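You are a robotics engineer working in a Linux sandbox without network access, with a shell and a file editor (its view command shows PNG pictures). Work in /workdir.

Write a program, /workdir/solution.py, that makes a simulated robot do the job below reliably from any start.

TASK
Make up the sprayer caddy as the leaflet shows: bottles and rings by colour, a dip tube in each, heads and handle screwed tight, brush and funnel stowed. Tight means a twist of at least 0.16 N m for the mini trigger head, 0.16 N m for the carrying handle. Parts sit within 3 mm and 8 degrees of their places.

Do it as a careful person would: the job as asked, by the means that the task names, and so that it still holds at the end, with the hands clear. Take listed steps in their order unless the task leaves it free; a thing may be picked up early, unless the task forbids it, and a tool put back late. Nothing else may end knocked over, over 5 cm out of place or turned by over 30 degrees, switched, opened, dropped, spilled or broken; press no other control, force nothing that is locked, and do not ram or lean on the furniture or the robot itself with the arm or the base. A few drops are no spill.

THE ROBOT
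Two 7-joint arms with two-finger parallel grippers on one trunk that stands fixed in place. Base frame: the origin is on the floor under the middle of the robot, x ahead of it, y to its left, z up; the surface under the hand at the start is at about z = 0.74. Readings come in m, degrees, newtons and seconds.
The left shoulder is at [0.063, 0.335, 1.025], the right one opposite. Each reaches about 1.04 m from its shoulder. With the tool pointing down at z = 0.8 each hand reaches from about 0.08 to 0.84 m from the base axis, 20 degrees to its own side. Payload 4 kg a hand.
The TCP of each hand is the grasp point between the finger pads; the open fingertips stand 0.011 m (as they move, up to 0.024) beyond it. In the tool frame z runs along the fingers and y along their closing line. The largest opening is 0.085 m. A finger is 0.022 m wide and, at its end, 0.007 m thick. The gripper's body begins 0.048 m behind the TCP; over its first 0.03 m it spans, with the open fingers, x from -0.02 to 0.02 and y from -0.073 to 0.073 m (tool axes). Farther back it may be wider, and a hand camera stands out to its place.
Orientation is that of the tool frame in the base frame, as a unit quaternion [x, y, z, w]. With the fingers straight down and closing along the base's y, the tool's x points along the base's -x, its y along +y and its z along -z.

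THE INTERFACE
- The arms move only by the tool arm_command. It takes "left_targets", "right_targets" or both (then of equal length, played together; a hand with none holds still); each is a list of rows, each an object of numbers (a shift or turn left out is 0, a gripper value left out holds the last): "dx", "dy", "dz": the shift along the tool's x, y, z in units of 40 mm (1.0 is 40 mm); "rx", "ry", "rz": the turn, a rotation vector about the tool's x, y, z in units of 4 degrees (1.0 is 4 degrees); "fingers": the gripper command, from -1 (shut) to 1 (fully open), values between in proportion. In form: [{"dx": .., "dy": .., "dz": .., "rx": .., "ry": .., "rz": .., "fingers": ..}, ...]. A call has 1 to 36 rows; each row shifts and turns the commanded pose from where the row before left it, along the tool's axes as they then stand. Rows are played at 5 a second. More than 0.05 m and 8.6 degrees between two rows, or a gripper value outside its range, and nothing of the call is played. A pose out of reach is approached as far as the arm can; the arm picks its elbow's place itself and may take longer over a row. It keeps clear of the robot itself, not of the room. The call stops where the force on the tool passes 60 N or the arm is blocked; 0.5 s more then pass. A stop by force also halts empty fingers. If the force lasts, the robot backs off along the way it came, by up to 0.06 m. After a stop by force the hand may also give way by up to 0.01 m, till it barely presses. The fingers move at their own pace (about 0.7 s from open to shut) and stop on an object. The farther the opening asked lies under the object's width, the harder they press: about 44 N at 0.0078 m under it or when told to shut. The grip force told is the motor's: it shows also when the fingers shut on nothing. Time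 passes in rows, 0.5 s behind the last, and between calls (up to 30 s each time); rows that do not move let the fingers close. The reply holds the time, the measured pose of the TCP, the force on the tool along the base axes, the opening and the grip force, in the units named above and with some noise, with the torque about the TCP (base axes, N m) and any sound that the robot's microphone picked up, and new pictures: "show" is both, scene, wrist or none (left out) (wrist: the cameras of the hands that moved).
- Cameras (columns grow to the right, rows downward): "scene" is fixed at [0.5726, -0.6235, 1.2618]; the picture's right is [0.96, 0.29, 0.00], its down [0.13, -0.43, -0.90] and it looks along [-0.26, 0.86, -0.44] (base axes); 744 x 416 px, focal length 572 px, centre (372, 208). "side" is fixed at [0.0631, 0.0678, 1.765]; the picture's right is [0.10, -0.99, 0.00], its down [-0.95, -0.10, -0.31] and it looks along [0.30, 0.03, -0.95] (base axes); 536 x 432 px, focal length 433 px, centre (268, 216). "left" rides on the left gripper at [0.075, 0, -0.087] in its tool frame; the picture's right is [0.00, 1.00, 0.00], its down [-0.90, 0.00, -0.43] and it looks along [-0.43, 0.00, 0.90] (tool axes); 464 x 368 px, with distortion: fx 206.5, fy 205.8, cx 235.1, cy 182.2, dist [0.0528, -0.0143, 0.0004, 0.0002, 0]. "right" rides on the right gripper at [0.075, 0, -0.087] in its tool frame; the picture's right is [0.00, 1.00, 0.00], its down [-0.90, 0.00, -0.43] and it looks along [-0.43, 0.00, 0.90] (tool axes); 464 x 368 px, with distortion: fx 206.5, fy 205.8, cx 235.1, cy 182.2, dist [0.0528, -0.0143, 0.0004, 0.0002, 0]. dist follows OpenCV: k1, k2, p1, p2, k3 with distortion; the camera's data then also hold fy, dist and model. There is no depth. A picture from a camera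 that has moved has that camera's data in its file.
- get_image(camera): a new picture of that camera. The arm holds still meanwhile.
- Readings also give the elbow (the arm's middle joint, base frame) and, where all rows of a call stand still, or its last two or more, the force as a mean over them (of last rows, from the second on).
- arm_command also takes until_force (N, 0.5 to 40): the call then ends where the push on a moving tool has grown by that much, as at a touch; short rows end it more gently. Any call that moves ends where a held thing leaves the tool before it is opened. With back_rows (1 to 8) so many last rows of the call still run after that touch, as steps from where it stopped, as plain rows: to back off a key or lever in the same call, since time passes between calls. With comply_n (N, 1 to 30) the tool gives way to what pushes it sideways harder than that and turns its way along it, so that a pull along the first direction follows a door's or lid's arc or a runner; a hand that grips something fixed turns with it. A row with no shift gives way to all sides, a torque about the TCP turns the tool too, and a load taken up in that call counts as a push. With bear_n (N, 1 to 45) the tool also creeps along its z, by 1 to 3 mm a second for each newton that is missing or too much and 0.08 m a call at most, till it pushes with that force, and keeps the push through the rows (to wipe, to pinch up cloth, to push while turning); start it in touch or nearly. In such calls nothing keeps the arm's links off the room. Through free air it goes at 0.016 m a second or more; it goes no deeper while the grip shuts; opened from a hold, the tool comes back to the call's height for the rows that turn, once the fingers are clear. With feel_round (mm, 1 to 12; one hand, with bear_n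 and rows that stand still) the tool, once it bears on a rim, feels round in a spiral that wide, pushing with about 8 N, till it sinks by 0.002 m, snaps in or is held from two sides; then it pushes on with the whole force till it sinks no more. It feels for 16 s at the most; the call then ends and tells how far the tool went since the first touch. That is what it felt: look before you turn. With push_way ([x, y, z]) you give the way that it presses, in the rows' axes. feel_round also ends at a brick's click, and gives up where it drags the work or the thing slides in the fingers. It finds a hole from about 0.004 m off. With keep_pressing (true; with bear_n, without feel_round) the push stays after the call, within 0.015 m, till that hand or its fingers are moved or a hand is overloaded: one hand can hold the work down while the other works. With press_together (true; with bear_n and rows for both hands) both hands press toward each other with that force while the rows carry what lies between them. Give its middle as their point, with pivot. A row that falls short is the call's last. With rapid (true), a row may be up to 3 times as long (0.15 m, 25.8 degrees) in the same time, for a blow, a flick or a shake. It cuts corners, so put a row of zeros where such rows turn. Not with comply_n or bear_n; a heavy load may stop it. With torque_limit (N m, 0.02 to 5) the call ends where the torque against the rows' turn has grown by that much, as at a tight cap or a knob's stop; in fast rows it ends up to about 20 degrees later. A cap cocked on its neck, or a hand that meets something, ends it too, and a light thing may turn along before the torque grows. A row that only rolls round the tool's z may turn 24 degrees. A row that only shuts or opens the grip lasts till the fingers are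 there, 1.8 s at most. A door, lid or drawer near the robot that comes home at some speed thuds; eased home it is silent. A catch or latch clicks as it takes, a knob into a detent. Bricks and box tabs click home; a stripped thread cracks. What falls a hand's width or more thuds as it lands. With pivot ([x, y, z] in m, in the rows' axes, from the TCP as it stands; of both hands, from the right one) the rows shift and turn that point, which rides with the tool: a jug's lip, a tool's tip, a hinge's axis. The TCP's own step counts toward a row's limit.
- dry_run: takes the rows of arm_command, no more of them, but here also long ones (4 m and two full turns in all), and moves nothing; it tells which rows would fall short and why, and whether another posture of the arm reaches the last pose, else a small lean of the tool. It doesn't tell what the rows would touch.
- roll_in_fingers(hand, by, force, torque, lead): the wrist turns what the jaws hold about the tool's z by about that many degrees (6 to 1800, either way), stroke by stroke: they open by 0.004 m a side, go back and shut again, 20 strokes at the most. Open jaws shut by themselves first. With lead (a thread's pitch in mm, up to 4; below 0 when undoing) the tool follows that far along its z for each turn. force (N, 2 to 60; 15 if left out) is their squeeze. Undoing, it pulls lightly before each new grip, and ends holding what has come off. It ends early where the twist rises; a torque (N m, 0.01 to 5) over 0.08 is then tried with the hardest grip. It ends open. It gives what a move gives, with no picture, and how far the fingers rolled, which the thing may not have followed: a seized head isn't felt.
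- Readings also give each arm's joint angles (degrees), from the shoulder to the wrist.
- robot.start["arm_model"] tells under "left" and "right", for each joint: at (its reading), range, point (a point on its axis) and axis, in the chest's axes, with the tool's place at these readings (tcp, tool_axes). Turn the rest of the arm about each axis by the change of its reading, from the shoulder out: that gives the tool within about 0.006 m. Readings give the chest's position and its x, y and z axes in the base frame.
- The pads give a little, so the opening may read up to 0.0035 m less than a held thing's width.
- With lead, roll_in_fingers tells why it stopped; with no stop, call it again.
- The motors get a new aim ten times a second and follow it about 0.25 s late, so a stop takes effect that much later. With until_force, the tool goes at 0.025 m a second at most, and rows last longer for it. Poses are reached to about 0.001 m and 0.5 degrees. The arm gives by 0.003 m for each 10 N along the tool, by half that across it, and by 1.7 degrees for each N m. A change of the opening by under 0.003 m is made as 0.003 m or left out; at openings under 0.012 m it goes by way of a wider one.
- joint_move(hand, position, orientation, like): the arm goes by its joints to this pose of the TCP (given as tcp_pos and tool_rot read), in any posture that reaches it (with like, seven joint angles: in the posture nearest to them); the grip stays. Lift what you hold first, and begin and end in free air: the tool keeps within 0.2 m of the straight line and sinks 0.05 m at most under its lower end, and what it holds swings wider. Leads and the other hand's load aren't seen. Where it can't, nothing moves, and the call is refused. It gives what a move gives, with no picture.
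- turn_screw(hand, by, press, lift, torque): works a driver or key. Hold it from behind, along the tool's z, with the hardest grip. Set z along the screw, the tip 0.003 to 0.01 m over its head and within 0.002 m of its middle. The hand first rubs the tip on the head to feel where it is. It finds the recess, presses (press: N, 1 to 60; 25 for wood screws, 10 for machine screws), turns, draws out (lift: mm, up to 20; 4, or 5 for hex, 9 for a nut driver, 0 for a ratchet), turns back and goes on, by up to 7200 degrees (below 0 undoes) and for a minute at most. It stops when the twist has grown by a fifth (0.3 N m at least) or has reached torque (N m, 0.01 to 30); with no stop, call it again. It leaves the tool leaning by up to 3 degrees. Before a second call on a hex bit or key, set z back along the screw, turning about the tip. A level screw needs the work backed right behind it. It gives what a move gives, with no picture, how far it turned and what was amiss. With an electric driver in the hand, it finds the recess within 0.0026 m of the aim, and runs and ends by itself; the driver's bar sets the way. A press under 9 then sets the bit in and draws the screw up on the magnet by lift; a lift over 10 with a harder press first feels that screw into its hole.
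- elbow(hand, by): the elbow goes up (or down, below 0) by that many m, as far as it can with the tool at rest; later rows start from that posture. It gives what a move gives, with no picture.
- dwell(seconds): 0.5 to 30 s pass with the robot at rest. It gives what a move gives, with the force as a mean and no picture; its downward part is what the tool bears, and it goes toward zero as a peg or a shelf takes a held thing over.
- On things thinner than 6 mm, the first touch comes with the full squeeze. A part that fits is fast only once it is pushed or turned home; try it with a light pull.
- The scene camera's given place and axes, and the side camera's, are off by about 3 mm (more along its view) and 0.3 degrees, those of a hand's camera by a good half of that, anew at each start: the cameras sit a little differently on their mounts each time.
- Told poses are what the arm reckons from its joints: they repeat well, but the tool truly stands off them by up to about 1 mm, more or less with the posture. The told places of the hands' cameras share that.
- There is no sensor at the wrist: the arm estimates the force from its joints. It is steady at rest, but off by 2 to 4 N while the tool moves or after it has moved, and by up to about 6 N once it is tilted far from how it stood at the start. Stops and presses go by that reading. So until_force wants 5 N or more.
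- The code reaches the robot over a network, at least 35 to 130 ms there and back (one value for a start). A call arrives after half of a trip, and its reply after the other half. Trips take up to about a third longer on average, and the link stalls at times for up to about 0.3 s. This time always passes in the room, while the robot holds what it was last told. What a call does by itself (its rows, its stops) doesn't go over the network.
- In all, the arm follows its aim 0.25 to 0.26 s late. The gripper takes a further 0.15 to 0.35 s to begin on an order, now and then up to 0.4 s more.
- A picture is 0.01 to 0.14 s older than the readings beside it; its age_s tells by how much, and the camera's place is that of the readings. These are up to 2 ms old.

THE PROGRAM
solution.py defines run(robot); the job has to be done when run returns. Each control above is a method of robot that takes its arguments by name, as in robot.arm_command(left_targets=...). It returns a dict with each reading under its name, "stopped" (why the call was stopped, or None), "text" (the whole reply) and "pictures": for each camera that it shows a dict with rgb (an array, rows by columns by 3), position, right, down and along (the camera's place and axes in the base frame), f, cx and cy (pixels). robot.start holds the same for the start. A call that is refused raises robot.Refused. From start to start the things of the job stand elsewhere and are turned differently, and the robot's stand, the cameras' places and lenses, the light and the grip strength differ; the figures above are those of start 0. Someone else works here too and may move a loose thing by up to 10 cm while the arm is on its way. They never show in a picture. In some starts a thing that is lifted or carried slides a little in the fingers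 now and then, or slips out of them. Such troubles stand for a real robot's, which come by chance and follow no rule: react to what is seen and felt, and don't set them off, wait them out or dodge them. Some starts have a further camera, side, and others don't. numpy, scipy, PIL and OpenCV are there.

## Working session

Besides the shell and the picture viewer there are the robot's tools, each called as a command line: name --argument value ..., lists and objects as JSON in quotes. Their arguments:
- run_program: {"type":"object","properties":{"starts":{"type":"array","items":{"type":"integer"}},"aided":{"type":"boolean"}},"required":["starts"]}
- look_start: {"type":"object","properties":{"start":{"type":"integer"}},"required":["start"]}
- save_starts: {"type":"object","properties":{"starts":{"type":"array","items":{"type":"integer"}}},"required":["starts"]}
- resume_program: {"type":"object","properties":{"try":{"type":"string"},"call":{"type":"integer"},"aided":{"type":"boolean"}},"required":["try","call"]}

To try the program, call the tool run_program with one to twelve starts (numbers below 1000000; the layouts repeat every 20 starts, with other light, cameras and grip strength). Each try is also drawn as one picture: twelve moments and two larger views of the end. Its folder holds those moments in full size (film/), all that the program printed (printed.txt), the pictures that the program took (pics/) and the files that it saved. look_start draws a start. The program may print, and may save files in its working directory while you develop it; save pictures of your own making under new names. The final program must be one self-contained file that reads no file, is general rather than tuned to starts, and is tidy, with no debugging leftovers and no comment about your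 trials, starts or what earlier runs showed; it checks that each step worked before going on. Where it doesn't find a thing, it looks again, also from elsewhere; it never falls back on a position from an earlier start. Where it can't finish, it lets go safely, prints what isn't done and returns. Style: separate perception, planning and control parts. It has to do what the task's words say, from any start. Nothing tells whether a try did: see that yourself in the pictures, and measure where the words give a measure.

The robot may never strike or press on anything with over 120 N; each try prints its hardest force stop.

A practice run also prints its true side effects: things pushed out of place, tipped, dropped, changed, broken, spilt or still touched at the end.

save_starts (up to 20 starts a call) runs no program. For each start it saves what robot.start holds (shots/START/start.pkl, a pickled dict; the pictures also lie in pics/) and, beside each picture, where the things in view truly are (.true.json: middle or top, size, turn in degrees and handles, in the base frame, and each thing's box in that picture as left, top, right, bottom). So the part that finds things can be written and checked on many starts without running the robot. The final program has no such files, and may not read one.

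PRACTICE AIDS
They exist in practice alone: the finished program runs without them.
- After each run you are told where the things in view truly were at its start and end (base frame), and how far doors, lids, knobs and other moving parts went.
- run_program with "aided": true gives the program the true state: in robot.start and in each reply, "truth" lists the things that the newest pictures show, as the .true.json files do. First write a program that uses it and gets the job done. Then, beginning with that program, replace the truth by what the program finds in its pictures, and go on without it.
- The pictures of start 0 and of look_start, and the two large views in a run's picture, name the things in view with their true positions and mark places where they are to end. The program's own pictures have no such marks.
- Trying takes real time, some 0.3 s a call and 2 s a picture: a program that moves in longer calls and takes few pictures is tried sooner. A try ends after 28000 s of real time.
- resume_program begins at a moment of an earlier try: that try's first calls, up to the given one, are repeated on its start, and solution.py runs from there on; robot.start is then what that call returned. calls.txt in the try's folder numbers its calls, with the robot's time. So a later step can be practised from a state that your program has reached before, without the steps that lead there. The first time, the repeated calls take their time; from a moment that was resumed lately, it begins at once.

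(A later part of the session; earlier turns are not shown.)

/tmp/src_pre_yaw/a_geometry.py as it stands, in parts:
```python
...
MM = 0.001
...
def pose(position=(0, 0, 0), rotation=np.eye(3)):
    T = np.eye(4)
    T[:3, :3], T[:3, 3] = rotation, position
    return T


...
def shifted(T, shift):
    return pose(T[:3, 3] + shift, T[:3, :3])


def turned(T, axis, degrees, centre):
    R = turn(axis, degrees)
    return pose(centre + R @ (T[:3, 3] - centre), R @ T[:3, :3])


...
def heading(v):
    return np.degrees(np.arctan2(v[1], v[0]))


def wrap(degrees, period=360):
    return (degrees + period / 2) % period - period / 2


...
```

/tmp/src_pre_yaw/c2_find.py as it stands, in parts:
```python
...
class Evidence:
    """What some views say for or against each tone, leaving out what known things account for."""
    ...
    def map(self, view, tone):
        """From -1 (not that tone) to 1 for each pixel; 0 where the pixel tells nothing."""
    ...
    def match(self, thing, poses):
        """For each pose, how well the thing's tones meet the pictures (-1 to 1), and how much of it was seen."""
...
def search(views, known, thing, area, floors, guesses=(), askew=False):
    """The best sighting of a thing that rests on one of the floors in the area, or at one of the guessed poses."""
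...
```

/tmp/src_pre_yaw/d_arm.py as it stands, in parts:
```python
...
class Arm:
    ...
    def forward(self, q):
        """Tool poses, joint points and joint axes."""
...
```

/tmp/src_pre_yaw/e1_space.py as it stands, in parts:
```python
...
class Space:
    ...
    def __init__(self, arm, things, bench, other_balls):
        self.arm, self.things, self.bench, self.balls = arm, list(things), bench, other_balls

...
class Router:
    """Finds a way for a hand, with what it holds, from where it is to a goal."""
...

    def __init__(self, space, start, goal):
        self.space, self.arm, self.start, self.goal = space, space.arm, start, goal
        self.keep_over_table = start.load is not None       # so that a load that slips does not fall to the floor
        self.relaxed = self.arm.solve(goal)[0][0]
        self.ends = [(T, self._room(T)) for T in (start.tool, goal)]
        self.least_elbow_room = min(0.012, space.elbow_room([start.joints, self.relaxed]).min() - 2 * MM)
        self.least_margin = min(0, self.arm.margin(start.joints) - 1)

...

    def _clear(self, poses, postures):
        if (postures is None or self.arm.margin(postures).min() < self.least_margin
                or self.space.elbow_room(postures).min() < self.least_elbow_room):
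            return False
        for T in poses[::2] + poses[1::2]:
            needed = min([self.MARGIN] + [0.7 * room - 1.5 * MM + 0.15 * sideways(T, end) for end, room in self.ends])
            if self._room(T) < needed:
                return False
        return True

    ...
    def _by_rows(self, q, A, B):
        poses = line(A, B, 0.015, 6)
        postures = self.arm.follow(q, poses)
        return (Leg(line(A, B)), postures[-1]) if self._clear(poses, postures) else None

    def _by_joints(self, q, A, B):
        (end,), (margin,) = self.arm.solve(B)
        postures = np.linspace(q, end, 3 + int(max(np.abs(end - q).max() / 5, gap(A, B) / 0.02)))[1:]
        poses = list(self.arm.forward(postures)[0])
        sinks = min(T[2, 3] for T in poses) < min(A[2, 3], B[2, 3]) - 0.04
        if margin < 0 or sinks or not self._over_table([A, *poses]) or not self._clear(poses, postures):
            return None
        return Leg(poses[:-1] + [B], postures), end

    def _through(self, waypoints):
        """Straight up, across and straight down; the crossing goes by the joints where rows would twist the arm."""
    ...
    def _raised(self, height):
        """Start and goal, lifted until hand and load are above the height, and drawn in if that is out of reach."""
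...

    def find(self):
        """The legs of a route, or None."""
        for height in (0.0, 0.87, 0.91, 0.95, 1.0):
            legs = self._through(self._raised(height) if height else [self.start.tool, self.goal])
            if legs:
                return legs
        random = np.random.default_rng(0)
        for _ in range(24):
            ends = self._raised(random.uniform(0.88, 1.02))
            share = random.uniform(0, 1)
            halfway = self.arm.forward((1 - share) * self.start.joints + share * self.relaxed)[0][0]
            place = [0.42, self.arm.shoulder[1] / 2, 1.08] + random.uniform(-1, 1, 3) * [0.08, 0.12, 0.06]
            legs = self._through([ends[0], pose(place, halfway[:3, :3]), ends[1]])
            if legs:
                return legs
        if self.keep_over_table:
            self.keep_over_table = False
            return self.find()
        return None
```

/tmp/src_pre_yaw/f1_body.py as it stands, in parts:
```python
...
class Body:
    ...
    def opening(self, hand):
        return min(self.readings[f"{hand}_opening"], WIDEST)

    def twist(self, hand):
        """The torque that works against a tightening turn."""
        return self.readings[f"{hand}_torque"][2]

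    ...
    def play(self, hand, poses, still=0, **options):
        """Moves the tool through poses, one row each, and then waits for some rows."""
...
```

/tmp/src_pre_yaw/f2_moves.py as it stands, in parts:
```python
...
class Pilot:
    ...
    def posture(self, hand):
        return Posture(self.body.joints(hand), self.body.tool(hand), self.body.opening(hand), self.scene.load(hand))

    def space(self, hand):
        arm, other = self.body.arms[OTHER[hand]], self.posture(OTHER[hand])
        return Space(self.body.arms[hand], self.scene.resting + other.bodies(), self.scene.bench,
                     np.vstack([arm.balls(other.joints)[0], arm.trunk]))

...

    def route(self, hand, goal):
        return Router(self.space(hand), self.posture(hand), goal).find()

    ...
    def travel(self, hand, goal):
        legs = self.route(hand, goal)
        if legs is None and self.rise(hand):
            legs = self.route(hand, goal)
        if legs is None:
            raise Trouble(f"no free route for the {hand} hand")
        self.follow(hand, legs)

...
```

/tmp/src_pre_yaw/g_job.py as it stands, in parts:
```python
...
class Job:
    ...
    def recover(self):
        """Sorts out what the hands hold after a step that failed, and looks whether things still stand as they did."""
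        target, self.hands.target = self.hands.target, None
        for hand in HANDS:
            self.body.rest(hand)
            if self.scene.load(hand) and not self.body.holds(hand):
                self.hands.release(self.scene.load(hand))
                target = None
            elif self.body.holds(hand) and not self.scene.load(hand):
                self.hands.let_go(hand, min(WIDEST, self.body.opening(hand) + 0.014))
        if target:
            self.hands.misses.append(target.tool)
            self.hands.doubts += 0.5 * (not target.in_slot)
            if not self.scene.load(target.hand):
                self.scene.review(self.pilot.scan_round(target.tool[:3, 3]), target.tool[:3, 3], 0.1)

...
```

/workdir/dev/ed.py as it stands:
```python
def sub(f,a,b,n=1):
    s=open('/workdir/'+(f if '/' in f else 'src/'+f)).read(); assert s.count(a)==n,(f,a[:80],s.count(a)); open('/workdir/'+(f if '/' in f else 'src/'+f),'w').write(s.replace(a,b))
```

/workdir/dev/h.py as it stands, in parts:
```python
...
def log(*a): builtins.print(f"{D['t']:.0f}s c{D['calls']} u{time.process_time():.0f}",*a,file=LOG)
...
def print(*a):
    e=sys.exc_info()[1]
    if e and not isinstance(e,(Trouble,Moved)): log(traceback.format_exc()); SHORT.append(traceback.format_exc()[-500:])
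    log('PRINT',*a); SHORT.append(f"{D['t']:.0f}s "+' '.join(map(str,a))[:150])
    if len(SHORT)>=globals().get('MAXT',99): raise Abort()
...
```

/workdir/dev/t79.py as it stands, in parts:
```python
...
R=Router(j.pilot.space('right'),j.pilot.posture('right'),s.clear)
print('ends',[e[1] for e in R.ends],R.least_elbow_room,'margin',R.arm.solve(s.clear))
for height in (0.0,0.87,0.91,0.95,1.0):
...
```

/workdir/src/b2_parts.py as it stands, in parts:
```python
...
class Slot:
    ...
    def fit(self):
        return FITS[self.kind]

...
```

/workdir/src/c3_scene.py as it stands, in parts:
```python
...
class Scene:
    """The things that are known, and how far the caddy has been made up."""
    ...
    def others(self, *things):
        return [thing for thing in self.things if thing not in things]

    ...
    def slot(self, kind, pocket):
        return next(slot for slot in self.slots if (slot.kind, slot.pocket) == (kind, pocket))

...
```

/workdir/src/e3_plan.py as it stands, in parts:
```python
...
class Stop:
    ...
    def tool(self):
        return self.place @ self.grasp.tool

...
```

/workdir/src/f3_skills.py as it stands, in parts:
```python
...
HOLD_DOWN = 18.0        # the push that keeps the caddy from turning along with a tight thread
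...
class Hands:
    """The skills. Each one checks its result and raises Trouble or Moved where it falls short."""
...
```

```bash
cd /workdir && python3 - <<'E'
import sys; sys.path.insert(0,'dev')
from ed import sub
sub('e1_space.py','''        random = np.random.default_rng(0)
        for _ in range(24):
''','''        random = np.random.default_rng(0)
        for _ in range(40):
            beside = [shifted(T, random.uniform([-0.06, -0.06, 0], 0.06)) for T in (self.start.tool, self.goal)]
            legs = self._through([(self._raised(random.uniform(0.88, 1.0))[0], beside[0])[random.integers(2)], beside[1]])
            if legs:
                return legs
        for _ in range(24):
''')
sub('g_job.py','self.hands.doubts += 0.5 * (not target.in_slot)','self.hands.doubts += 0.5')
E
cat > dev/t82.py <<'E'
exec(open('t79.py').read().split("print('ends'")[0])
import time
t=time.time(); legs=R.find(); print(time.time()-t, legs and [l.poses[-1][:3,3] for l in legs])
E
cd dev && python3 t82.py | tail -2
```

```text
right tilt 0 w15 at [0.503 0.182 0.862] cost 0.36 [0.   0.   0.07] [0.503 0.182 0.955] 40.44703647046216
0.7861220836639404 [array([0.446, 0.133, 1.089]), array([0.53 , 0.133, 0.979]), array([0.503, 0.182, 0.955])]
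```

```bash
cd /workdir && python3 - <<'E'
s=open('src/e1_space.py').read()
i=s.index('    def find(self):')
s=s[:i]+'''    def _waypoints(self):
        """The ways to try: straight, over the things, by way of open air, and round what stands next to the goal."""
        yield [self.start.tool, self.goal]
        for height in (0.87, 0.91, 0.95, 1.0):
            yield self._raised(height)
        random = np.random.default_rng(0)
        for _ in range(24):
            ends = self._raised(random.uniform(0.88, 1.02))
            share = random.uniform(0, 1)
            halfway = self.arm.forward((1 - share) * self.start.joints + share * self.relaxed)[0][0]
            place = [0.42, self.arm.shoulder[1] / 2, 1.08] + random.uniform(-1, 1, 3) * [0.08, 0.12, 0.06]
            yield [ends[0], pose(place, halfway[:3, :3]), ends[1]]
        for k in range(40):
            beside = [shifted(T, random.uniform([-0.06, -0.06, 0], 0.06)) for T in (self.start.tool, self.goal)]
            yield [beside[0] if k % 2 else self._raised(random.uniform(0.88, 1.0))[0], beside[1]]

    def find(self):
        """The legs of a route, or None."""
        legs = next(filter(None, map(self._through, self._waypoints())), None)
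        if legs is None and self.keep_over_table:
            self.keep_over_table = False
            return self.find()
        return legs
'''
open('src/e1_space.py','w').write(s)
E
cd dev && python3 t82.py | tail -1
cat > /workdir/dev/exp1.py <<'E'
RESUME=None; MAXT=30; NOSIDE=False
ONLY=lambda x: x.kind in('bottle','ring','tube','head')
def setup(j):
    for x in j.scene.slots:
        if (x.kind=='ring' and x.pocket in('red','blue')) or (x.kind=='tube' and x.pocket in('yellow','blue')): x.done=True
def _risen(self,slot,view,rise):
    ring, evidence = self.slot("ring", slot.pocket).part or self.slot("bottle", slot.pocket).part, Evidence([view], self.others(*self.resting))
    low, high = (evidence.match(ring, shifted(ring.pose, height * Z)[None])[0][0] for height in (0, rise))
    return high > low
Scene.has_risen=_risen
_tighten=Hands.tighten
def _probe(self,slot,hand,axis):
    _tighten(self,slot,hand,axis); b=self.body
    def step(deg):
        aim,before=b.aims[hand],heading(b.tool(hand)[:3,0])
        b.play(hand,[shifted(turned(aim,Z,-deg,axis),-slot.fit.thread*deg/slot.fit.winding*Z)],still=2,bear_n=HOLD_DOWN)
        a=wrap(before-heading(b.tool(hand)[:3,0])); slot.wound+=a; slot.spin-=a
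        return f"{slot.wound:.1f}:{b.twist(hand):.2f}:{b.opening(hand)*1000:.1f}"
    log('PROBE',slot.pocket,f'{slot.wound:.0f}')
    out=[]
    while slot.wound>665 and len(out)<30: out.append(step(-4))
    log('BACK',*out); out=[]; tw=[]
    base=np.median([float(step(4).split(':')[1]) for _ in range(5)])
    while len(out)<26 and sum(tw[-3:])<1.2:
        out.append(step(4)); tw.append(b.twist(hand)-base)
    log('AGAIN',f'{base:.2f}',*out)
Hands.tighten=_probe
E
cd /workdir && python3 dev/mk.py exp1.py h.py
```

```text
5.7610578536987305 None
```

```bash
cd /workdir && cp /tmp/src_pre_yaw/e1_space.py src/e1_space.py && python3 - <<'E'
import sys; sys.path.insert(0,'dev')
from ed import sub
sub('e1_space.py','''    def __init__(self, space, start, goal):
        self.space, self.arm, self.start, self.goal = space, space.arm, start, goal
''','''    def __init__(self, space, start, goal, margin=MARGIN):
        self.space, self.arm, self.start, self.goal = space, space.arm, start, goal
        self.margin = margin                                # the room that straight legs keep
''')
sub('e1_space.py','def _clear(self, poses, postures):','def _clear(self, poses, postures, margin):')
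sub('e1_space.py','needed = min([self.MARGIN] +','needed = min([margin] +')
sub('e1_space.py','if self._clear(poses, postures) else None','if self._clear(poses, postures, self.margin) else None')
sub('e1_space.py','or not self._clear(poses, postures):','or not self._clear(poses, postures, self.MARGIN):')
sub('f2_moves.py','''    def route(self, hand, goal):
        return Router(self.space(hand), self.posture(hand), goal).find()''','''    def route(self, hand, goal, margin=Router.MARGIN):
        return Router(self.space(hand), self.posture(hand), goal, margin).find()''')
sub('f2_moves.py','''            legs = self.route(hand, goal)
        if legs is None:
''','''            legs = self.route(hand, goal)
        if legs is None:
            legs = self.route(hand, goal, 4 * MM)
        if legs is None:
''')
E
cat > dev/t82.py <<'E'
exec(open('t79.py').read().split("print('ends'")[0])
import time
R.margin=0.004
t=time.time(); legs=R.find(); print(time.time()-t, legs and [l.poses[-1][:3,3] for l in legs])
E
cd dev && python3 t82.py | tail -1; cd /workdir && python3 dev/mk.py exp1.py h.py
```

```text
0.05453205108642578 [array([0.446, 0.133, 1.014]), array([0.496, 0.153, 1.014]), array([0.503, 0.182, 0.955])]
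```

run_program --starts '[45,46,47,49,50,51,57,58,59]' --aided true

```text
start 45: the program ran to its end; ended at 1482 s after 922 calls; force stops 0; side effects: none; picture: runs/034_start45/film.png
truly, at the start (base frame, m): sprayer caddy middle [0.538, 0.086, 0.765], turned -92.0 degrees; blue square bottle middle [0.454, 0.432, 0.79], turned 125.0 degrees; blue neck ring middle [0.41, 0.159, 0.744], turned 76.0 degrees; dip tube middle [0.61, -0.195, 0.799], turned 90.0 degrees; red square bottle middle [0.433, 0.268, 0.79], turned -62.0 degrees; red neck ring middle [0.483, 0.334, 0.744], turned 93.0 degrees; dip tube middle [0.574, -0.195, 0.799], turned 90.0 degrees; yellow square bottle middle [0.51, 0.223, 0.79], turned -113.0 degrees; yellow neck ring middle [0.393, 0.078, 0.744], turned 61.0 degrees; dip tube middle [0.538, -0.195, 0.799], turned 90.0 degrees; green square bottle middle [0.534, 0.403, 0.79], turned -50.0 degrees; green neck ring middle [0.338, 0.227, 0.744], turned 165.0 degrees; dip tube middle [0.502, -0.195, 0.799], turned 90.0 degrees; neck brush middle [0.462, -0.195, 0.798], turned 90.0 degrees; mini funnel middle [0.358, -0.233, 0.772], turned 94.0 degrees; mini trigger head middle [0.63, -0.101, 0.752], turned -171.0 degrees
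truly, at the end (base frame, m): sprayer caddy middle [0.543, 0.087, 0.765], turned -94.0 degrees; blue square bottle middle [0.596, 0.134, 0.796], turned 83.0 degrees; blue neck ring middle [0.41, 0.159, 0.744], turned 76.0 degrees; dip tube middle [0.61, -0.195, 0.799], turned 90.0 degrees; red square bottle middle [0.589, 0.034, 0.796], turned -97.0 degrees; red neck ring middle [0.483, 0.334, 0.744], turned 93.0 degrees; dip tube middle [0.574, -0.195, 0.799], turned 90.0 degrees; yellow square bottle middle [0.496, 0.14, 0.796], turned -96.0 degrees; yellow neck ring middle [0.496, 0.14, 0.828], turned 78.0 degrees; dip tube middle [0.59, 0.034, 0.812], turned 53.0 degrees; green square bottle middle [0.489, 0.041, 0.796], turned -96.0 degrees; green neck ring middle [0.49, 0.041, 0.828], turned 135.0 degrees; dip tube middle [0.49, 0.041, 0.812], turned 82.0 degrees; neck brush middle [0.462, -0.195, 0.798], turned 90.0 degrees; mini funnel middle [0.358, -0.233, 0.772], turned 94.0 degrees; mini trigger head middle [0.49, 0.051, 0.859], turned -95.0 degrees
1114s Trouble: the head slipped out of the left hand.
1150s Not where it was: head.
1174s Trouble: the right hand did not get hold of the head.
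1222s Trouble: the right hand did not get hold of the head.
1276s Not where it was: head.
1482s Not done: handle, funnel, brush. 
sim 1482 cpu 107 real 2789 calls 922 mem 174

start 46: the program ran to its end; ended at 1259 s after 782 calls; force stops 0; side effects: none; picture: runs/034_start46/film.png
truly, at the start (base frame, m): sprayer caddy middle [0.475, 0.1, 0.765], turned -90.0 degrees; blue square bottle middle [0.33, 0.39, 0.79], turned 85.0 degrees; blue neck ring middle [0.268, 0.126, 0.744], turned -78.0 degrees; dip tube middle [0.57, -0.202, 0.799], turned 89.0 degrees; red square bottle middle [0.408, 0.299, 0.79], turned 140.0 degrees; red neck ring middle [0.272, 0.291, 0.744], turned -74.0 degrees; dip tube middle [0.534, -0.202, 0.799], turned 89.0 degrees; yellow square bottle middle [0.516, 0.235, 0.79], turned 120.0 degrees; yellow neck ring middle [0.34, 0.113, 0.744], turned 106.0 degrees; dip tube middle [0.498, -0.201, 0.799], turned 89.0 degrees; green square bottle middle [0.442, 0.396, 0.79], turned 36.0 degrees; green neck ring middle [0.333, 0.236, 0.744], turned 101.0 degrees; dip tube middle [0.462, -0.2, 0.799], turned 89.0 degrees; neck brush middle [0.422, -0.2, 0.798], turned 89.0 degrees; mini funnel middle [0.357, -0.154, 0.772], turned 11.0 degrees; mini trigger head middle [0.502, -0.031, 0.756], turned 161.0 degrees
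truly, at the end (base frame, m): sprayer caddy middle [0.473, 0.106, 0.765], turned -103.0 degrees; blue square bottle middle [0.533, 0.143, 0.796], turned 74.0 degrees; blue neck ring middle [0.268, 0.126, 0.744], turned -78.0 degrees; dip tube middle [0.57, -0.202, 0.799], turned 89.0 degrees; red square bottle middle [0.511, 0.045, 0.796], turned 77.0 degrees; red neck ring middle [0.272, 0.291, 0.744], turned -74.0 degrees; dip tube middle [0.534, -0.202, 0.799], turned 89.0 degrees; yellow square bottle middle [0.436, 0.166, 0.796], turned 74.0 degrees; yellow neck ring middle [0.436, 0.166, 0.828], turned 91.0 degrees; dip tube middle [0.511, 0.045, 0.812], turned 149.0 degrees; green square bottle middle [0.413, 0.068, 0.796], turned -13.0 degrees; green neck ring middle [0.414, 0.068, 0.828], turned 65.0 degrees; dip tube middle [0.414, 0.068, 0.812], turned 104.0 degrees; neck brush middle [0.422, -0.2, 0.798], turned 89.0 degrees; mini funnel middle [0.357, -0.154, 0.772], turned 11.0 degrees; mini trigger head middle [0.42, 0.075, 0.858], turned -135.0 degrees
1259s Not done: handle, funnel, brush. 
sim 1259 cpu 90 real 2096 calls 782 mem 178

start 47: the program ran to its end; ended at 1345 s after 857 calls; force stops 0; side effects: none; picture: runs/034_start47/film.png
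truly, at the start (base frame, m): sprayer caddy middle [0.565, 0.144, 0.765], turned -110.0 degrees; blue square bottle middle [0.471, 0.411, 0.79], turned -144.0 degrees; blue neck ring middle [0.349, 0.149, 0.744], turned -94.0 degrees; dip tube middle [0.584, -0.208, 0.799], turned 89.0 degrees; red square bottle middle [0.425, 0.312, 0.79], turned 88.0 degrees; red neck ring middle [0.382, 0.232, 0.744], turned 4.0 degrees; dip tube middle [0.548, -0.207, 0.799], turned 89.0 degrees; yellow square bottle middle [0.506, 0.307, 0.79], turned 34.0 degrees; yellow neck ring middle [0.399, 0.059, 0.744], turned 34.0 degrees; dip tube middle [0.512, -0.207, 0.799], turned 89.0 degrees; green square bottle middle [0.542, 0.434, 0.79], turned 17.0 degrees; green neck ring middle [0.407, 0.126, 0.744], turned 169.0 degrees; dip tube middle [0.476, -0.207, 0.799], turned 89.0 degrees; neck brush middle [0.436, -0.206, 0.798], turned 89.0 degrees; mini funnel middle [0.389, -0.163, 0.772], turned -103.0 degrees; mini trigger head middle [0.63, -0.027, 0.756], turned 180.0 degrees
truly, at the end (base frame, m): sprayer caddy middle [0.573, 0.148, 0.765], turned -123.0 degrees; blue square bottle middle [0.642, 0.163, 0.796], turned 144.0 degrees; blue neck ring middle [0.349, 0.149, 0.744], turned -94.0 degrees; dip tube middle [0.584, -0.207, 0.799], turned 90.0 degrees; red square bottle middle [0.588, 0.079, 0.796], turned 55.0 degrees; red neck ring middle [0.382, 0.232, 0.744], turned 4.0 degrees; dip tube middle [0.587, 0.079, 0.812], turned 20.0 degrees; yellow square bottle middle [0.558, 0.218, 0.796], turned -35.0 degrees; yellow neck ring middle [0.558, 0.218, 0.828], turned 58.0 degrees; dip tube middle [0.511, -0.206, 0.799], turned 79.0 degrees; green square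 bottle middle [0.504, 0.133, 0.796], turned -33.0 degrees; green neck ring middle [0.504, 0.132, 0.828], turned 136.0 degrees; dip tube middle [0.504, 0.133, 0.812], turned 170.0 degrees; neck brush middle [0.436, -0.206, 0.798], turned 90.0 degrees; mini funnel middle [0.389, -0.163, 0.772], turned -103.0 degrees; mini trigger head middle [0.566, 0.225, 0.858], turned -134.0 degrees
414s Trouble: the tube slipped out of the right hand.
798s Trouble: the head at the yellow pocket does not go in.
1344s Not done: handle, funnel, brush. 
sim 1344 cpu 90 real 2252 calls 857 mem 177

start 49: the program ran to its end; ended at 1451 s after 938 calls; force stops 0; side effects: none; picture: runs/034_start49/film.png
truly, at the start (base frame, m): sprayer caddy middle [0.475, 0.1, 0.765], turned -90.0 degrees; blue square bottle middle [0.394, 0.321, 0.79], turned 71.0 degrees; blue neck ring middle [0.317, 0.143, 0.744], turned -61.0 degrees; dip tube middle [0.557, -0.211, 0.799], turned 91.0 degrees; red square bottle middle [0.393, 0.24, 0.79], turned 155.0 degrees; red neck ring middle [0.319, 0.327, 0.744], turned 129.0 degrees; dip tube middle [0.521, -0.211, 0.799], turned 91.0 degrees; yellow square bottle middle [0.477, 0.287, 0.79], turned 19.0 degrees; yellow neck ring middle [0.284, -0.005, 0.744], turned -99.0 degrees; dip tube middle [0.485, -0.212, 0.799], turned 91.0 degrees; green square bottle middle [0.358, 0.393, 0.79], turned 10.0 degrees; green neck ring middle [0.232, 0.123, 0.744], turned -33.0 degrees; dip tube middle [0.449, -0.212, 0.799], turned 91.0 degrees; neck brush middle [0.409, -0.213, 0.798], turned 91.0 degrees; mini funnel middle [0.32, -0.186, 0.772], turned -24.0 degrees; mini trigger head middle [0.576, -0.04, 0.752], turned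 115.0 degrees
truly, at the end (base frame, m): sprayer caddy middle [0.495, 0.114, 0.765], turned -107.0 degrees; blue square bottle middle [0.557, 0.147, 0.796], turned -19.0 degrees; blue neck ring middle [0.317, 0.143, 0.744], turned -61.0 degrees; dip tube middle [0.557, -0.211, 0.799], turned 91.0 degrees; red square bottle middle [0.528, 0.052, 0.796], turned 162.0 degrees; red neck ring middle [0.319, 0.327, 0.744], turned 129.0 degrees; dip tube middle [0.521, -0.211, 0.799], turned 91.0 degrees; yellow square bottle middle [0.462, 0.176, 0.796], turned -20.0 degrees; yellow neck ring middle [0.461, 0.177, 0.828], turned -84.0 degrees; dip tube middle [0.529, 0.052, 0.812], turned 40.0 degrees; green square bottle middle [0.432, 0.081, 0.796], turned -20.0 degrees; green neck ring middle [0.432, 0.081, 0.828], turned -80.0 degrees; dip tube middle [0.433, 0.081, 0.812], turned 101.0 degrees; neck brush middle [0.409, -0.213, 0.798], turned 91.0 degrees; mini funnel middle [0.32, -0.186, 0.772], turned -24.0 degrees; mini trigger head middle [0.435, 0.091, 0.859], turned -109.0 degrees
474s Trouble: the head slipped out of the right hand.
606s Trouble: the head at the yellow pocket does not go in.
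670s Trouble: the head at the yellow pocket does not go in.
1451s Not done: handle, funnel, brush. 
sim 1451 cpu 100 real 2459 calls 938 mem 179

start 50: the program ran to its end; ended at 1410 s after 839 calls; force stops 0; side effects: none; picture: runs/034_start50/film.png
truly, at the start (base frame, m): sprayer caddy middle [0.575, 0.1, 0.765], turned -90.0 degrees; blue square bottle middle [0.533, 0.426, 0.79], turned 89.0 degrees; blue neck ring middle [0.405, 0.065, 0.744], turned -57.0 degrees; dip tube middle [0.602, -0.188, 0.799], turned 90.0 degrees; red square bottle middle [0.446, 0.295, 0.79], turned 98.0 degrees; red neck ring middle [0.493, 0.366, 0.744], turned 179.0 degrees; dip tube middle [0.566, -0.188, 0.799], turned 90.0 degrees; yellow square bottle middle [0.594, 0.257, 0.79], turned -165.0 degrees; yellow neck ring middle [0.36, 0.13, 0.744], turned 27.0 degrees; dip tube middle [0.53, -0.188, 0.799], turned 90.0 degrees; green square bottle middle [0.605, 0.386, 0.79], turned 159.0 degrees; green neck ring middle [0.53, 0.266, 0.744], turned -19.0 degrees; dip tube middle [0.494, -0.187, 0.799], turned 90.0 degrees; neck brush middle [0.454, -0.187, 0.798], turned 90.0 degrees; mini funnel middle [0.404, -0.187, 0.78], turned 90.0 degrees; mini trigger head middle [0.638, -0.092, 0.764], turned -28.0 degrees
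truly, at the end (base frame, m): sprayer caddy middle [0.579, 0.102, 0.765], turned -93.0 degrees; blue square bottle middle [0.631, 0.15, 0.796], turned 84.0 degrees; blue neck ring middle [0.405, 0.065, 0.744], turned -57.0 degrees; dip tube middle [0.603, -0.188, 0.799], turned 90.0 degrees; red square bottle middle [0.626, 0.05, 0.796], turned 85.0 degrees; red neck ring middle [0.493, 0.366, 0.744], turned 179.0 degrees; dip tube middle [0.567, -0.188, 0.799], turned 90.0 degrees; yellow square bottle middle [0.531, 0.155, 0.796], turned 174.0 degrees; yellow neck ring middle [0.532, 0.155, 0.828], turned 0.0 degrees; dip tube middle [0.627, 0.05, 0.812], turned 77.0 degrees; green square bottle middle [0.526, 0.055, 0.796], turned 85.0 degrees; green neck ring middle [0.526, 0.054, 0.828], turned -48.0 degrees; dip tube middle [0.526, 0.055, 0.812], turned 52.0 degrees; neck brush middle [0.455, -0.187, 0.798], turned 90.0 degrees; mini funnel middle [0.405, -0.187, 0.78], turned 90.0 degrees; mini trigger head middle [0.532, 0.063, 0.858], turned -122.0 degrees
687s Trouble: the right hand did not get hold of the head.
1176s Trouble: the head slipped out of the left hand.
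1410s Not done: handle, funnel, brush. 
sim 1410 cpu 93 real 2434 calls 839 mem 183

start 51: the program ran to its end; ended at 1230 s after 766 calls; force stops 0; side effects: none; picture: runs/034_start51/film.png
truly, at the start (base frame, m): sprayer caddy middle [0.568, 0.109, 0.765], turned -89.0 degrees; blue square bottle middle [0.445, 0.375, 0.79], turned 66.0 degrees; blue neck ring middle [0.398, 0.111, 0.744], turned -164.0 degrees; dip tube middle [0.622, -0.191, 0.799], turned 86.0 degrees; red square bottle middle [0.516, 0.332, 0.79], turned 23.0 degrees; red neck ring middle [0.378, 0.253, 0.744], turned -151.0 degrees; dip tube middle [0.586, -0.189, 0.799], turned 86.0 degrees; yellow square bottle middle [0.681, 0.249, 0.79], turned -38.0 degrees; yellow neck ring middle [0.365, 0.002, 0.744], turned -165.0 degrees; dip tube middle [0.55, -0.187, 0.799], turned 86.0 degrees; green square bottle middle [0.586, 0.271, 0.79], turned 15.0 degrees; green neck ring middle [0.51, 0.265, 0.744], turned 123.0 degrees; dip tube middle [0.514, -0.184, 0.799], turned 86.0 degrees; neck brush middle [0.474, -0.182, 0.798], turned 86.0 degrees; mini funnel middle [0.403, -0.217, 0.772], turned 4.0 degrees; mini trigger head middle [0.663, -0.046, 0.752], turned -89.0 degrees
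truly, at the end (base frame, m): sprayer caddy middle [0.578, 0.117, 0.765], turned -104.0 degrees; blue square bottle middle [0.639, 0.154, 0.796], turned 74.0 degrees; blue neck ring middle [0.398, 0.111, 0.744], turned -164.0 degrees; dip tube middle [0.623, -0.191, 0.799], turned 86.0 degrees; red square bottle middle [0.615, 0.057, 0.796], turned -14.0 degrees; red neck ring middle [0.378, 0.253, 0.744], turned -151.0 degrees; dip tube middle [0.587, -0.189, 0.799], turned 86.0 degrees; yellow square bottle middle [0.542, 0.178, 0.796], turned -106.0 degrees; yellow neck ring middle [0.541, 0.178, 0.828], turned -138.0 degrees; dip tube middle [0.616, 0.057, 0.812], turned 137.0 degrees; green square bottle middle [0.518, 0.08, 0.796], turned -15.0 degrees; green neck ring middle [0.518, 0.079, 0.828], turned 79.0 degrees; dip tube middle [0.519, 0.08, 0.812], turned 150.0 degrees; neck brush middle [0.475, -0.182, 0.798], turned 86.0 degrees; mini funnel middle [0.403, -0.217, 0.772], turned 4.0 degrees; mini trigger head middle [0.521, 0.09, 0.859], turned -105.0 degrees
272s Not where it was: green ring.
661s Not where it was: head.
1230s Not done: handle, funnel, brush. 
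sim 1230 cpu 87 real 1956 calls 766 mem 182

start 57: the program ran to its end; ended at 1187 s after 731 calls; force stops 0; side effects: none; picture: runs/034_start57/film.png
truly, at the start (base frame, m): sprayer caddy middle [0.593, 0.102, 0.765], turned -93.0 degrees; blue square bottle middle [0.446, 0.276, 0.79], turned 31.0 degrees; blue neck ring middle [0.403, 0.107, 0.744], turned 141.0 degrees; dip tube middle [0.659, -0.192, 0.799], turned 87.0 degrees; red square bottle middle [0.527, 0.255, 0.79], turned 32.0 degrees; red neck ring middle [0.416, 0.356, 0.744], turned -164.0 degrees; dip tube middle [0.624, -0.19, 0.799], turned 87.0 degrees; yellow square bottle middle [0.625, 0.246, 0.79], turned -160.0 degrees; yellow neck ring middle [0.37, 0.027, 0.744], turned 130.0 degrees; dip tube middle [0.588, -0.189, 0.799], turned 87.0 degrees; green square bottle middle [0.7, 0.31, 0.79], turned 19.0 degrees; green neck ring middle [0.442, 0.201, 0.744], turned -51.0 degrees; dip tube middle [0.552, -0.187, 0.799], turned 87.0 degrees; neck brush middle [0.512, -0.185, 0.798], turned 87.0 degrees; mini funnel middle [0.462, -0.182, 0.78], turned 87.0 degrees; mini trigger head middle [0.712, -0.099, 0.752], turned -96.0 degrees
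truly, at the end (base frame, m): sprayer caddy middle [0.599, 0.1, 0.765], turned -100.0 degrees; blue square bottle middle [0.657, 0.141, 0.796], turned -13.0 degrees; blue neck ring middle [0.403, 0.107, 0.744], turned 141.0 degrees; dip tube middle [0.659, -0.192, 0.799], turned 87.0 degrees; red square bottle middle [0.64, 0.042, 0.796], turned -12.0 degrees; red neck ring middle [0.416, 0.356, 0.744], turned -164.0 degrees; dip tube middle [0.623, -0.19, 0.799], turned 87.0 degrees; yellow square bottle middle [0.559, 0.158, 0.796], turned 168.0 degrees; yellow neck ring middle [0.558, 0.158, 0.828], turned 156.0 degrees; dip tube middle [0.64, 0.043, 0.812], turned 52.0 degrees; green square bottle middle [0.542, 0.059, 0.796], turned -12.0 degrees; green neck ring middle [0.542, 0.059, 0.828], turned -67.0 degrees; dip tube middle [0.542, 0.059, 0.812], turned 31.0 degrees; neck brush middle [0.512, -0.185, 0.798], turned 87.0 degrees; mini funnel middle [0.462, -0.182, 0.78], turned 87.0 degrees; mini trigger head middle [0.66, 0.151, 0.858], turned -104.0 degrees
1187s Not done: handle, funnel, brush. 
sim 1187 cpu 74 real 1869 calls 731 mem 174

start 58: the program ran to its end; ended at 1459 s after 897 calls; force stops 0; side effects: none; picture: runs/034_start58/film.png
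truly, at the start (base frame, m): sprayer caddy middle [0.516, 0.123, 0.765], turned -87.0 degrees; blue square bottle middle [0.341, 0.342, 0.79], turned 18.0 degrees; blue neck ring middle [0.354, 0.092, 0.744], turned 114.0 degrees; dip tube middle [0.562, -0.196, 0.799], turned 93.0 degrees; red square bottle middle [0.365, 0.273, 0.79], turned -85.0 degrees; red neck ring middle [0.277, 0.26, 0.744], turned 92.0 degrees; dip tube middle [0.526, -0.198, 0.799], turned 93.0 degrees; yellow square bottle middle [0.561, 0.273, 0.79], turned -79.0 degrees; yellow neck ring middle [0.279, 0.092, 0.744], turned 36.0 degrees; dip tube middle [0.49, -0.199, 0.799], turned 93.0 degrees; green square bottle middle [0.486, 0.29, 0.79], turned 16.0 degrees; green neck ring middle [0.33, 0.173, 0.744], turned 82.0 degrees; dip tube middle [0.454, -0.201, 0.799], turned 93.0 degrees; neck brush middle [0.414, -0.203, 0.798], turned 93.0 degrees; mini funnel middle [0.364, -0.206, 0.78], turned 93.0 degrees; mini trigger head middle [0.647, -0.114, 0.752], turned -29.0 degrees
truly, at the end (base frame, m): sprayer caddy middle [0.517, 0.121, 0.765], turned -99.0 degrees; blue square bottle middle [0.574, 0.163, 0.796], turned -11.0 degrees; blue neck ring middle [0.354, 0.092, 0.744], turned 114.0 degrees; dip tube middle [0.562, -0.196, 0.799], turned 93.0 degrees; red square bottle middle [0.559, 0.064, 0.796], turned -100.0 degrees; red neck ring middle [0.277, 0.26, 0.744], turned 92.0 degrees; dip tube middle [0.526, -0.198, 0.799], turned 93.0 degrees; yellow square bottle middle [0.475, 0.177, 0.796], turned -100.0 degrees; yellow neck ring middle [0.475, 0.177, 0.828], turned -9.0 degrees; dip tube middle [0.56, 0.064, 0.812], turned 158.0 degrees; green square bottle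 middle [0.461, 0.078, 0.796], turned -9.0 degrees; green neck ring middle [0.461, 0.078, 0.828], turned -2.0 degrees; dip tube middle [0.461, 0.078, 0.812], turned 141.0 degrees; neck brush middle [0.414, -0.203, 0.798], turned 93.0 degrees; mini funnel middle [0.364, -0.206, 0.78], turned 93.0 degrees; mini trigger head middle [0.56, 0.074, 0.859], turned -95.0 degrees
305s Trouble: the ring at the green pocket does not go in.
313s Trouble: the green ring has tipped in the fingers.
392s Trouble: the ring at the yellow pocket does not go in.
399s Trouble: the yellow ring has tipped in the fingers.
1459s Not done: handle, funnel, brush. 
sim 1459 cpu 91 real 2440 calls 897 mem 176

start 59: the program ran to its end; ended at 1230 s after 776 calls; force stops 0; side effects: none; picture: runs/034_start59/film.png
truly, at the start (base frame, m): sprayer caddy middle [0.518, 0.192, 0.765], turned -89.0 degrees; blue square bottle middle [0.375, 0.45, 0.79], turned 41.0 degrees; blue neck ring middle [0.344, 0.144, 0.744], turned 23.0 degrees; dip tube middle [0.634, -0.077, 0.799], turned 94.0 degrees; red square bottle middle [0.438, 0.355, 0.79], turned -94.0 degrees; red neck ring middle [0.374, 0.297, 0.744], turned 131.0 degrees; dip tube middle [0.598, -0.08, 0.799], turned 94.0 degrees; yellow square bottle middle [0.611, 0.366, 0.79], turned -72.0 degrees; yellow neck ring middle [0.277, 0.088, 0.744], turned 51.0 degrees; dip tube middle [0.562, -0.083, 0.799], turned 94.0 degrees; green square bottle middle [0.454, 0.433, 0.79], turned 124.0 degrees; green neck ring middle [0.362, 0.215, 0.744], turned 12.0 degrees; dip tube middle [0.526, -0.085, 0.799], turned 94.0 degrees; neck brush middle [0.486, -0.088, 0.798], turned 94.0 degrees; mini funnel middle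 [0.405, -0.056, 0.753], turned -88.0 degrees; mini trigger head middle [0.67, 0.034, 0.752], turned -82.0 degrees
truly, at the end (base frame, m): sprayer caddy middle [0.514, 0.197, 0.765], turned -99.0 degrees; blue square bottle middle [0.572, 0.238, 0.796], turned -12.0 degrees; blue neck ring middle [0.344, 0.144, 0.744], turned 23.0 degrees; dip tube middle [0.634, -0.078, 0.799], turned 94.0 degrees; red square bottle middle [0.556, 0.139, 0.796], turned -99.0 degrees; red neck ring middle [0.374, 0.297, 0.744], turned 131.0 degrees; dip tube middle [0.598, -0.08, 0.799], turned 94.0 degrees; yellow square bottle middle [0.473, 0.254, 0.796], turned -102.0 degrees; yellow neck ring middle [0.472, 0.255, 0.828], turned 80.0 degrees; dip tube middle [0.557, 0.139, 0.812], turned 98.0 degrees; green square bottle middle [0.457, 0.155, 0.796], turned 80.0 degrees; green neck ring middle [0.458, 0.155, 0.828], turned -26.0 degrees; dip tube middle [0.458, 0.155, 0.812], turned 91.0 degrees; neck brush middle [0.486, -0.088, 0.798], turned 94.0 degrees; mini funnel middle [0.405, -0.056, 0.753], turned -88.0 degrees; mini trigger head middle [0.574, 0.248, 0.858], turned -103.0 degrees
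1230s Not done: handle, funnel, brush. 
sim 1230 cpu 78 real 2059 calls 776 mem 176
```

```bash
cd /workdir && cat > dev/t83.py <<'E'
import glob,re,numpy as np,collections
T=collections.defaultdict(list); P=[]
for d in sorted(glob.glob('/workdir/runs/034_start*')):
    L=open(d+'/log.txt').read().split('\n')
    for i,l in enumerate(L):
        m=re.search(r'PROBE (\w+) (\d+)',l)
        if m: p,a=m.group(1),int(m.group(2))
        if ' BACK ' in l: back=np.array([x.split(':') for x in l.split('BACK ')[1].split()],float)
        if ' AGAIN ' in l:
            w=l.split('AGAIN ')[1].split(); again=np.array([x.split(':') for x in w[1:]],float)
            T[p].append(f'{a}>{again[-1,0]:.0f}'); P.append((p,a,back,again,float(w[0])))
for p,n in dict(green='ring+tube',red='tube',yellow='ring',blue='none').items(): print(p,n,*T[p])
for name,sel in (('tube early',lambda p,a:p in('green','red') and a<730),('tube late',lambda p,a:p in('green','red') and a>=730),('none early',lambda p,a:p in('yellow','blue') and a<730),('none late',lambda p,a:p in('yellow','blue') and a>=730)):
    g=[x for x in P if sel(*x[:2])]; print(name,len(g))
    if not g: continue
    for k,lab in ((2,'back '),(3,'again')):
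        a=np.vstack([x[k]-[0,x[4],0] for x in g]); print('  ',lab,' '.join(f"{lo+2}:{a[(a[:,0]>=lo)&(a[:,0]<lo+4),1].mean():.2f}" for lo in range(680,776,4) if ((a[:,0]>=lo)&(a[:,0]<lo+4)).sum()>2))
E
python3 dev/t83.py
```

```text
green ring+tube 721>725 745>757 753>741 717>724 745>753 717>725 745>757 715>727 745>761
red tube 721>725 721>725 725>725 717>736 717>721 719>731 721>721 717>721 717>721
yellow ring 807>810 818>730 736>740 740>780 737>740 740>740 725>728 736>740 830>830
blue none 729>729 728>732 725>728 728>729 729>733 729>728 728>728 728>728 728>732
tube early 13
   back  682:-0.08 686:-0.05 690:-0.07 694:-0.03 698:-0.08 702:-0.11 706:-0.21 710:-0.19 714:-0.09 718:-0.07
   again 686:0.01 690:0.01 694:-0.02 698:-0.01 702:0.02 706:0.08 710:0.16 714:0.28 718:0.36 722:0.48 726:0.55
tube late 5
   back  682:-0.04 686:-0.06 690:-0.10 694:-0.09 698:-0.09 702:-0.06 706:0.01 710:-0.07 714:-0.08 718:-0.06 722:-0.10 726:-0.14 730:-0.11 734:-0.08 738:-0.04 742:-0.00
   again 686:0.02 690:0.03 694:0.00 698:-0.00 702:0.00 706:-0.02 710:0.04 714:0.02 718:0.05 722:0.10 726:0.08 730:0.12 734:0.24 738:0.25 742:0.31 746:0.32 750:0.29 754:0.43 758:0.48
none early 10
   back  682:-0.09 686:-0.07 690:-0.09 694:-0.13 698:-0.12 702:-0.14 706:-0.14 710:-0.17 714:-0.15 718:-0.15 722:0.05 726:0.26
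   again 686:0.04 690:0.01 694:0.00 698:0.04 702:0.06 706:0.09 710:0.12 714:0.11 718:0.15 722:0.14 726:0.48 730:0.81 734:0.83
none late 8
   back  682:-0.02 686:-0.06 690:-0.05 694:-0.07 698:-0.05 702:-0.12 706:-0.08 710:-0.11 714:-0.09 718:-0.08 722:-0.03 726:-0.03 730:-0.03 734:0.07 738:0.09 742:-0.09 750:-0.14 754:-0.07 762:-0.06 766:-0.09 774:-0.10
   again 686:-0.02 690:-0.03 694:0.05 698:0.07 702:0.07 706:0.04 710:0.02 714:0.03 718:0.03 722:0.02 726:0.12 730:0.19 734:0.22 738:0.48 742:0.59 746:0.05 750:0.02 758:0.02 766:0.01 770:-0.01 774:0.03
```

```bash
cd /workdir && cat > dev/t84.py <<'E'
import glob,re,numpy as np,sys
for d in sorted(glob.glob('/workdir/runs/034_start*')):
    L=open(d+'/log.txt').read().split('\n'); seq=[]; pre=''
    for i,l in enumerate(L):
        if ' FIT head' in l: seq=[]; pre=''
        if ' in: head' in l or 'THREAD' in l or 'CAUGHT' in l: pre+=' '+' '.join(l.split()[3:]).split(' r[')[0]
        m=re.search(r'wind ([\d.]+) twist ([-\d.]+) w([\d.]+)',l)
        if m: seq.append(tuple(map(float,m.groups())))
        m=re.search(r'PROBE (\w+) (\d+)',l)
        if m: p,a=m.group(1),int(m.group(2))
        if ' BACK ' in l: back=np.array([x.split(':') for x in l.split('BACK ')[1].split()],float)
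        if ' AGAIN ' in l and p in sys.argv[1:]:
            w=l.split('AGAIN ')[1].split(); again=np.array([x.split(':') for x in w[1:]],float); b=float(w[0])
            f=lambda s:' '.join(f"{x[0]:.0f}:{(x[1]-b)*100:.0f}" for x in s)
            print(d[-2:],p,a,pre,'\n   first',f([x for x in seq if x[0]>690]),'\n   back ',f(back),'\n   again',f(again))
E
python3 dev/t84.py yellow
```

```text
45 yellow 807  in: head True calls 2 d[ 0.4 -0.1 0.2] THREAD True sunk 3.8 wound 250 
   first 694:4 704:8 714:0 718:3 722:-9 726:-5 730:-2 734:3 738:2 742:6 746:8 750:-14 754:-6 758:-9 762:2 766:-5 770:11 774:-6 784:15 794:5 804:32 807:73 
   back  804:-4 800:-10 796:-7 792:1 788:-5 784:3 780:-9 776:-15 772:-8 768:-19 764:-14 760:1 756:-5 752:-1 748:-15 744:-18 740:-9 736:-12 732:-16 728:-24 724:-3 720:6 716:-10 712:-17 708:-16 704:-15 700:-19 696:-10 692:-3 688:-17 
   again 712:-5 716:-7 720:-1 724:-3 728:4 732:-4 736:-1 740:10 744:0 748:11 752:-10 756:-7 760:12 764:12 768:-4 772:-3 776:-2 780:13 784:1 788:1 792:1 796:9 800:8 804:32 807:68 810:70
46 yellow 818  in: head True calls 2 d[-0.3 -0.7 -0.2] THREAD True sunk 2.5 wound 230 
   first 690:-5 700:-3 710:1 714:-2 718:16 722:25 726:-7 730:-11 734:-4 738:-3 742:-7 746:1 750:-3 754:-9 758:-12 762:-17 766:-6 770:1 780:-15 790:-3 800:-16 810:-3 818:85 
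   back  816:29 812:-9 809:-31 805:-17 800:-13 797:-9 793:-20 788:-12 784:-11 781:-26 777:-21 772:-12 768:-6 765:-6 761:-8 756:-14 753:-11 749:-26 745:-31 741:-21 737:-17 732:-30 728:-10 725:-26 721:-23 717:-21 713:-39 709:-30 704:-16 701:-14 
   again 724:12 727:90 730:93
47 yellow 736  CAUGHT True in: head True calls 43 d[ 0.6 -1.5 11.9] THREAD True sunk 3.5 wound 250 
   first 700:9 709:12 714:6 718:11 722:5 726:-4 729:9 733:55 736:112 
   back  733:47 730:-4 726:-7 722:-4 718:3 714:5 710:-5 706:-10 702:-14 698:-16 694:-14 690:-9 686:-8 682:2 678:-12 674:-9 670:-11 666:-11 662:-8 
   again 686:1 690:-5 694:8 698:8 702:1 706:0 710:5 714:-5 718:2 721:-3 726:-8 730:2 733:20 736:92 740:91
49 yellow 740  in: head True calls 2 d[-0.1 -0.1 0.5] THREAD True sunk 2.5 wound 250 
   first 700:5 710:25 714:9 718:5 722:9 726:0 730:4 734:-6 737:33 740:104 
   back  738:20 734:0 730:9 726:4 722:4 718:-2 714:-12 710:-8 706:-10 702:-8 698:-5 694:-2 690:1 686:6 682:5 678:-4 674:2 670:4 666:4 662:-9 
   again 686:-5 690:-8 694:5 698:17 702:16 706:7 710:5 714:-3 718:1 722:-2 726:2 730:8 734:10 738:11 742:17 746:8 750:4 754:-2 758:-5 762:-11 766:-2 770:4 774:13 776:58 780:116
50 yellow 737  in: head True calls 8 d[ 0.2 -0.4 0.7] THREAD True sunk 4.6 wound 249 
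   first 699:-1 710:-3 713:15 718:6 722:5 726:12 730:10 733:22 737:65 
   back  733:23 730:3 726:-3 722:-1 718:-1 714:-2 710:1 706:-1 702:-16 698:5 694:-12 690:-7 686:7 682:-4 678:0 674:1 670:-5 666:-3 662:1 
   again 685:-1 690:2 693:9 698:2 701:10 706:3 709:6 713:19 718:6 722:5 726:1 730:15 733:36 736:68 740:84
51 yellow 740  in: head True calls 2 d[-0.7 0.6 1. ] THREAD True sunk 2.1 wound 210 
   first 700:24 704:2 714:11 718:7 722:0 726:-14 730:-8 734:14 737:60 740:97 
   back  737:62 734:18 730:0 726:10 722:1 718:-10 714:-9 711:-22 706:13 702:-9 698:5 694:-10 690:2 686:-5 682:-13 678:0 674:2 670:-4 666:-18 662:-16 
   again 686:2 690:3 694:3 698:4 702:15 706:3 710:0 714:11 718:2 722:10 726:3 730:-5 734:6 737:83 740:101
57 yellow 725  in: head True calls 2 d[0.1 0. 0.5] THREAD True sunk 2.3 wound 250 
   first 690:-7 700:8 710:18 714:18 718:24 722:15 725:65 
   back  722:-1 719:-13 715:-19 711:-17 706:-15 702:-3 698:-6 694:-22 690:-14 686:-20 682:-20 678:-9 674:-15 670:-6 666:4 662:-7 
   again 686:3 690:4 694:5 698:11 702:1 706:2 710:7 714:9 718:13 722:8 725:51 728:90
58 yellow 736  in: head True calls 2 d[-0.1 -0.5 0.7] THREAD True sunk 2.2 wound 230 
   first 700:2 710:4 714:8 718:-1 722:-5 726:-18 730:-3 733:22 736:67 
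   back  734:12 730:-5 726:1 722:-13 718:-14 714:-3 710:-1 706:-9 702:-6 698:-9 694:-3 690:-13 686:-19 682:1 678:-4 674:-3 670:-13 666:-14 662:-3 
   again 686:-8 690:-5 694:0 698:4 702:-9 706:9 710:3 714:2 718:3 722:2 726:-8 730:1 733:31 736:70 740:87
59 yellow 830  in: head True calls 2 d[-0.2 -0.2 -0.3] THREAD True sunk 2.6 wound 250 
   first 700:-2 710:5 714:9 718:1 722:6 726:2 730:3 734:1 738:-9 742:-11 746:4 750:-6 754:-5 758:-4 762:1 766:-10 770:-13 774:-8 784:-4 794:2 804:0 814:2 824:20 826:66 830:94 
   back  827:42 824:-12 820:-17 816:-17 812:-12 808:-9 804:-4 800:0 796:-8 792:-9 788:1 784:1 780:1 776:-1 772:-10 768:-7 764:-8 760:-11 756:-6 752:-10 748:-2 744:1 740:4 736:-6 732:-2 728:3 724:0 720:7 716:5 712:-6 
   again 736:10 740:4 744:4 748:8 752:4 756:7 760:7 763:3 768:-6 772:0 776:-2 780:-14 784:-16 788:3 792:-5 796:-7 800:0 804:-11 808:-3 812:6 816:4 820:2 824:13 826:80 830:106
```

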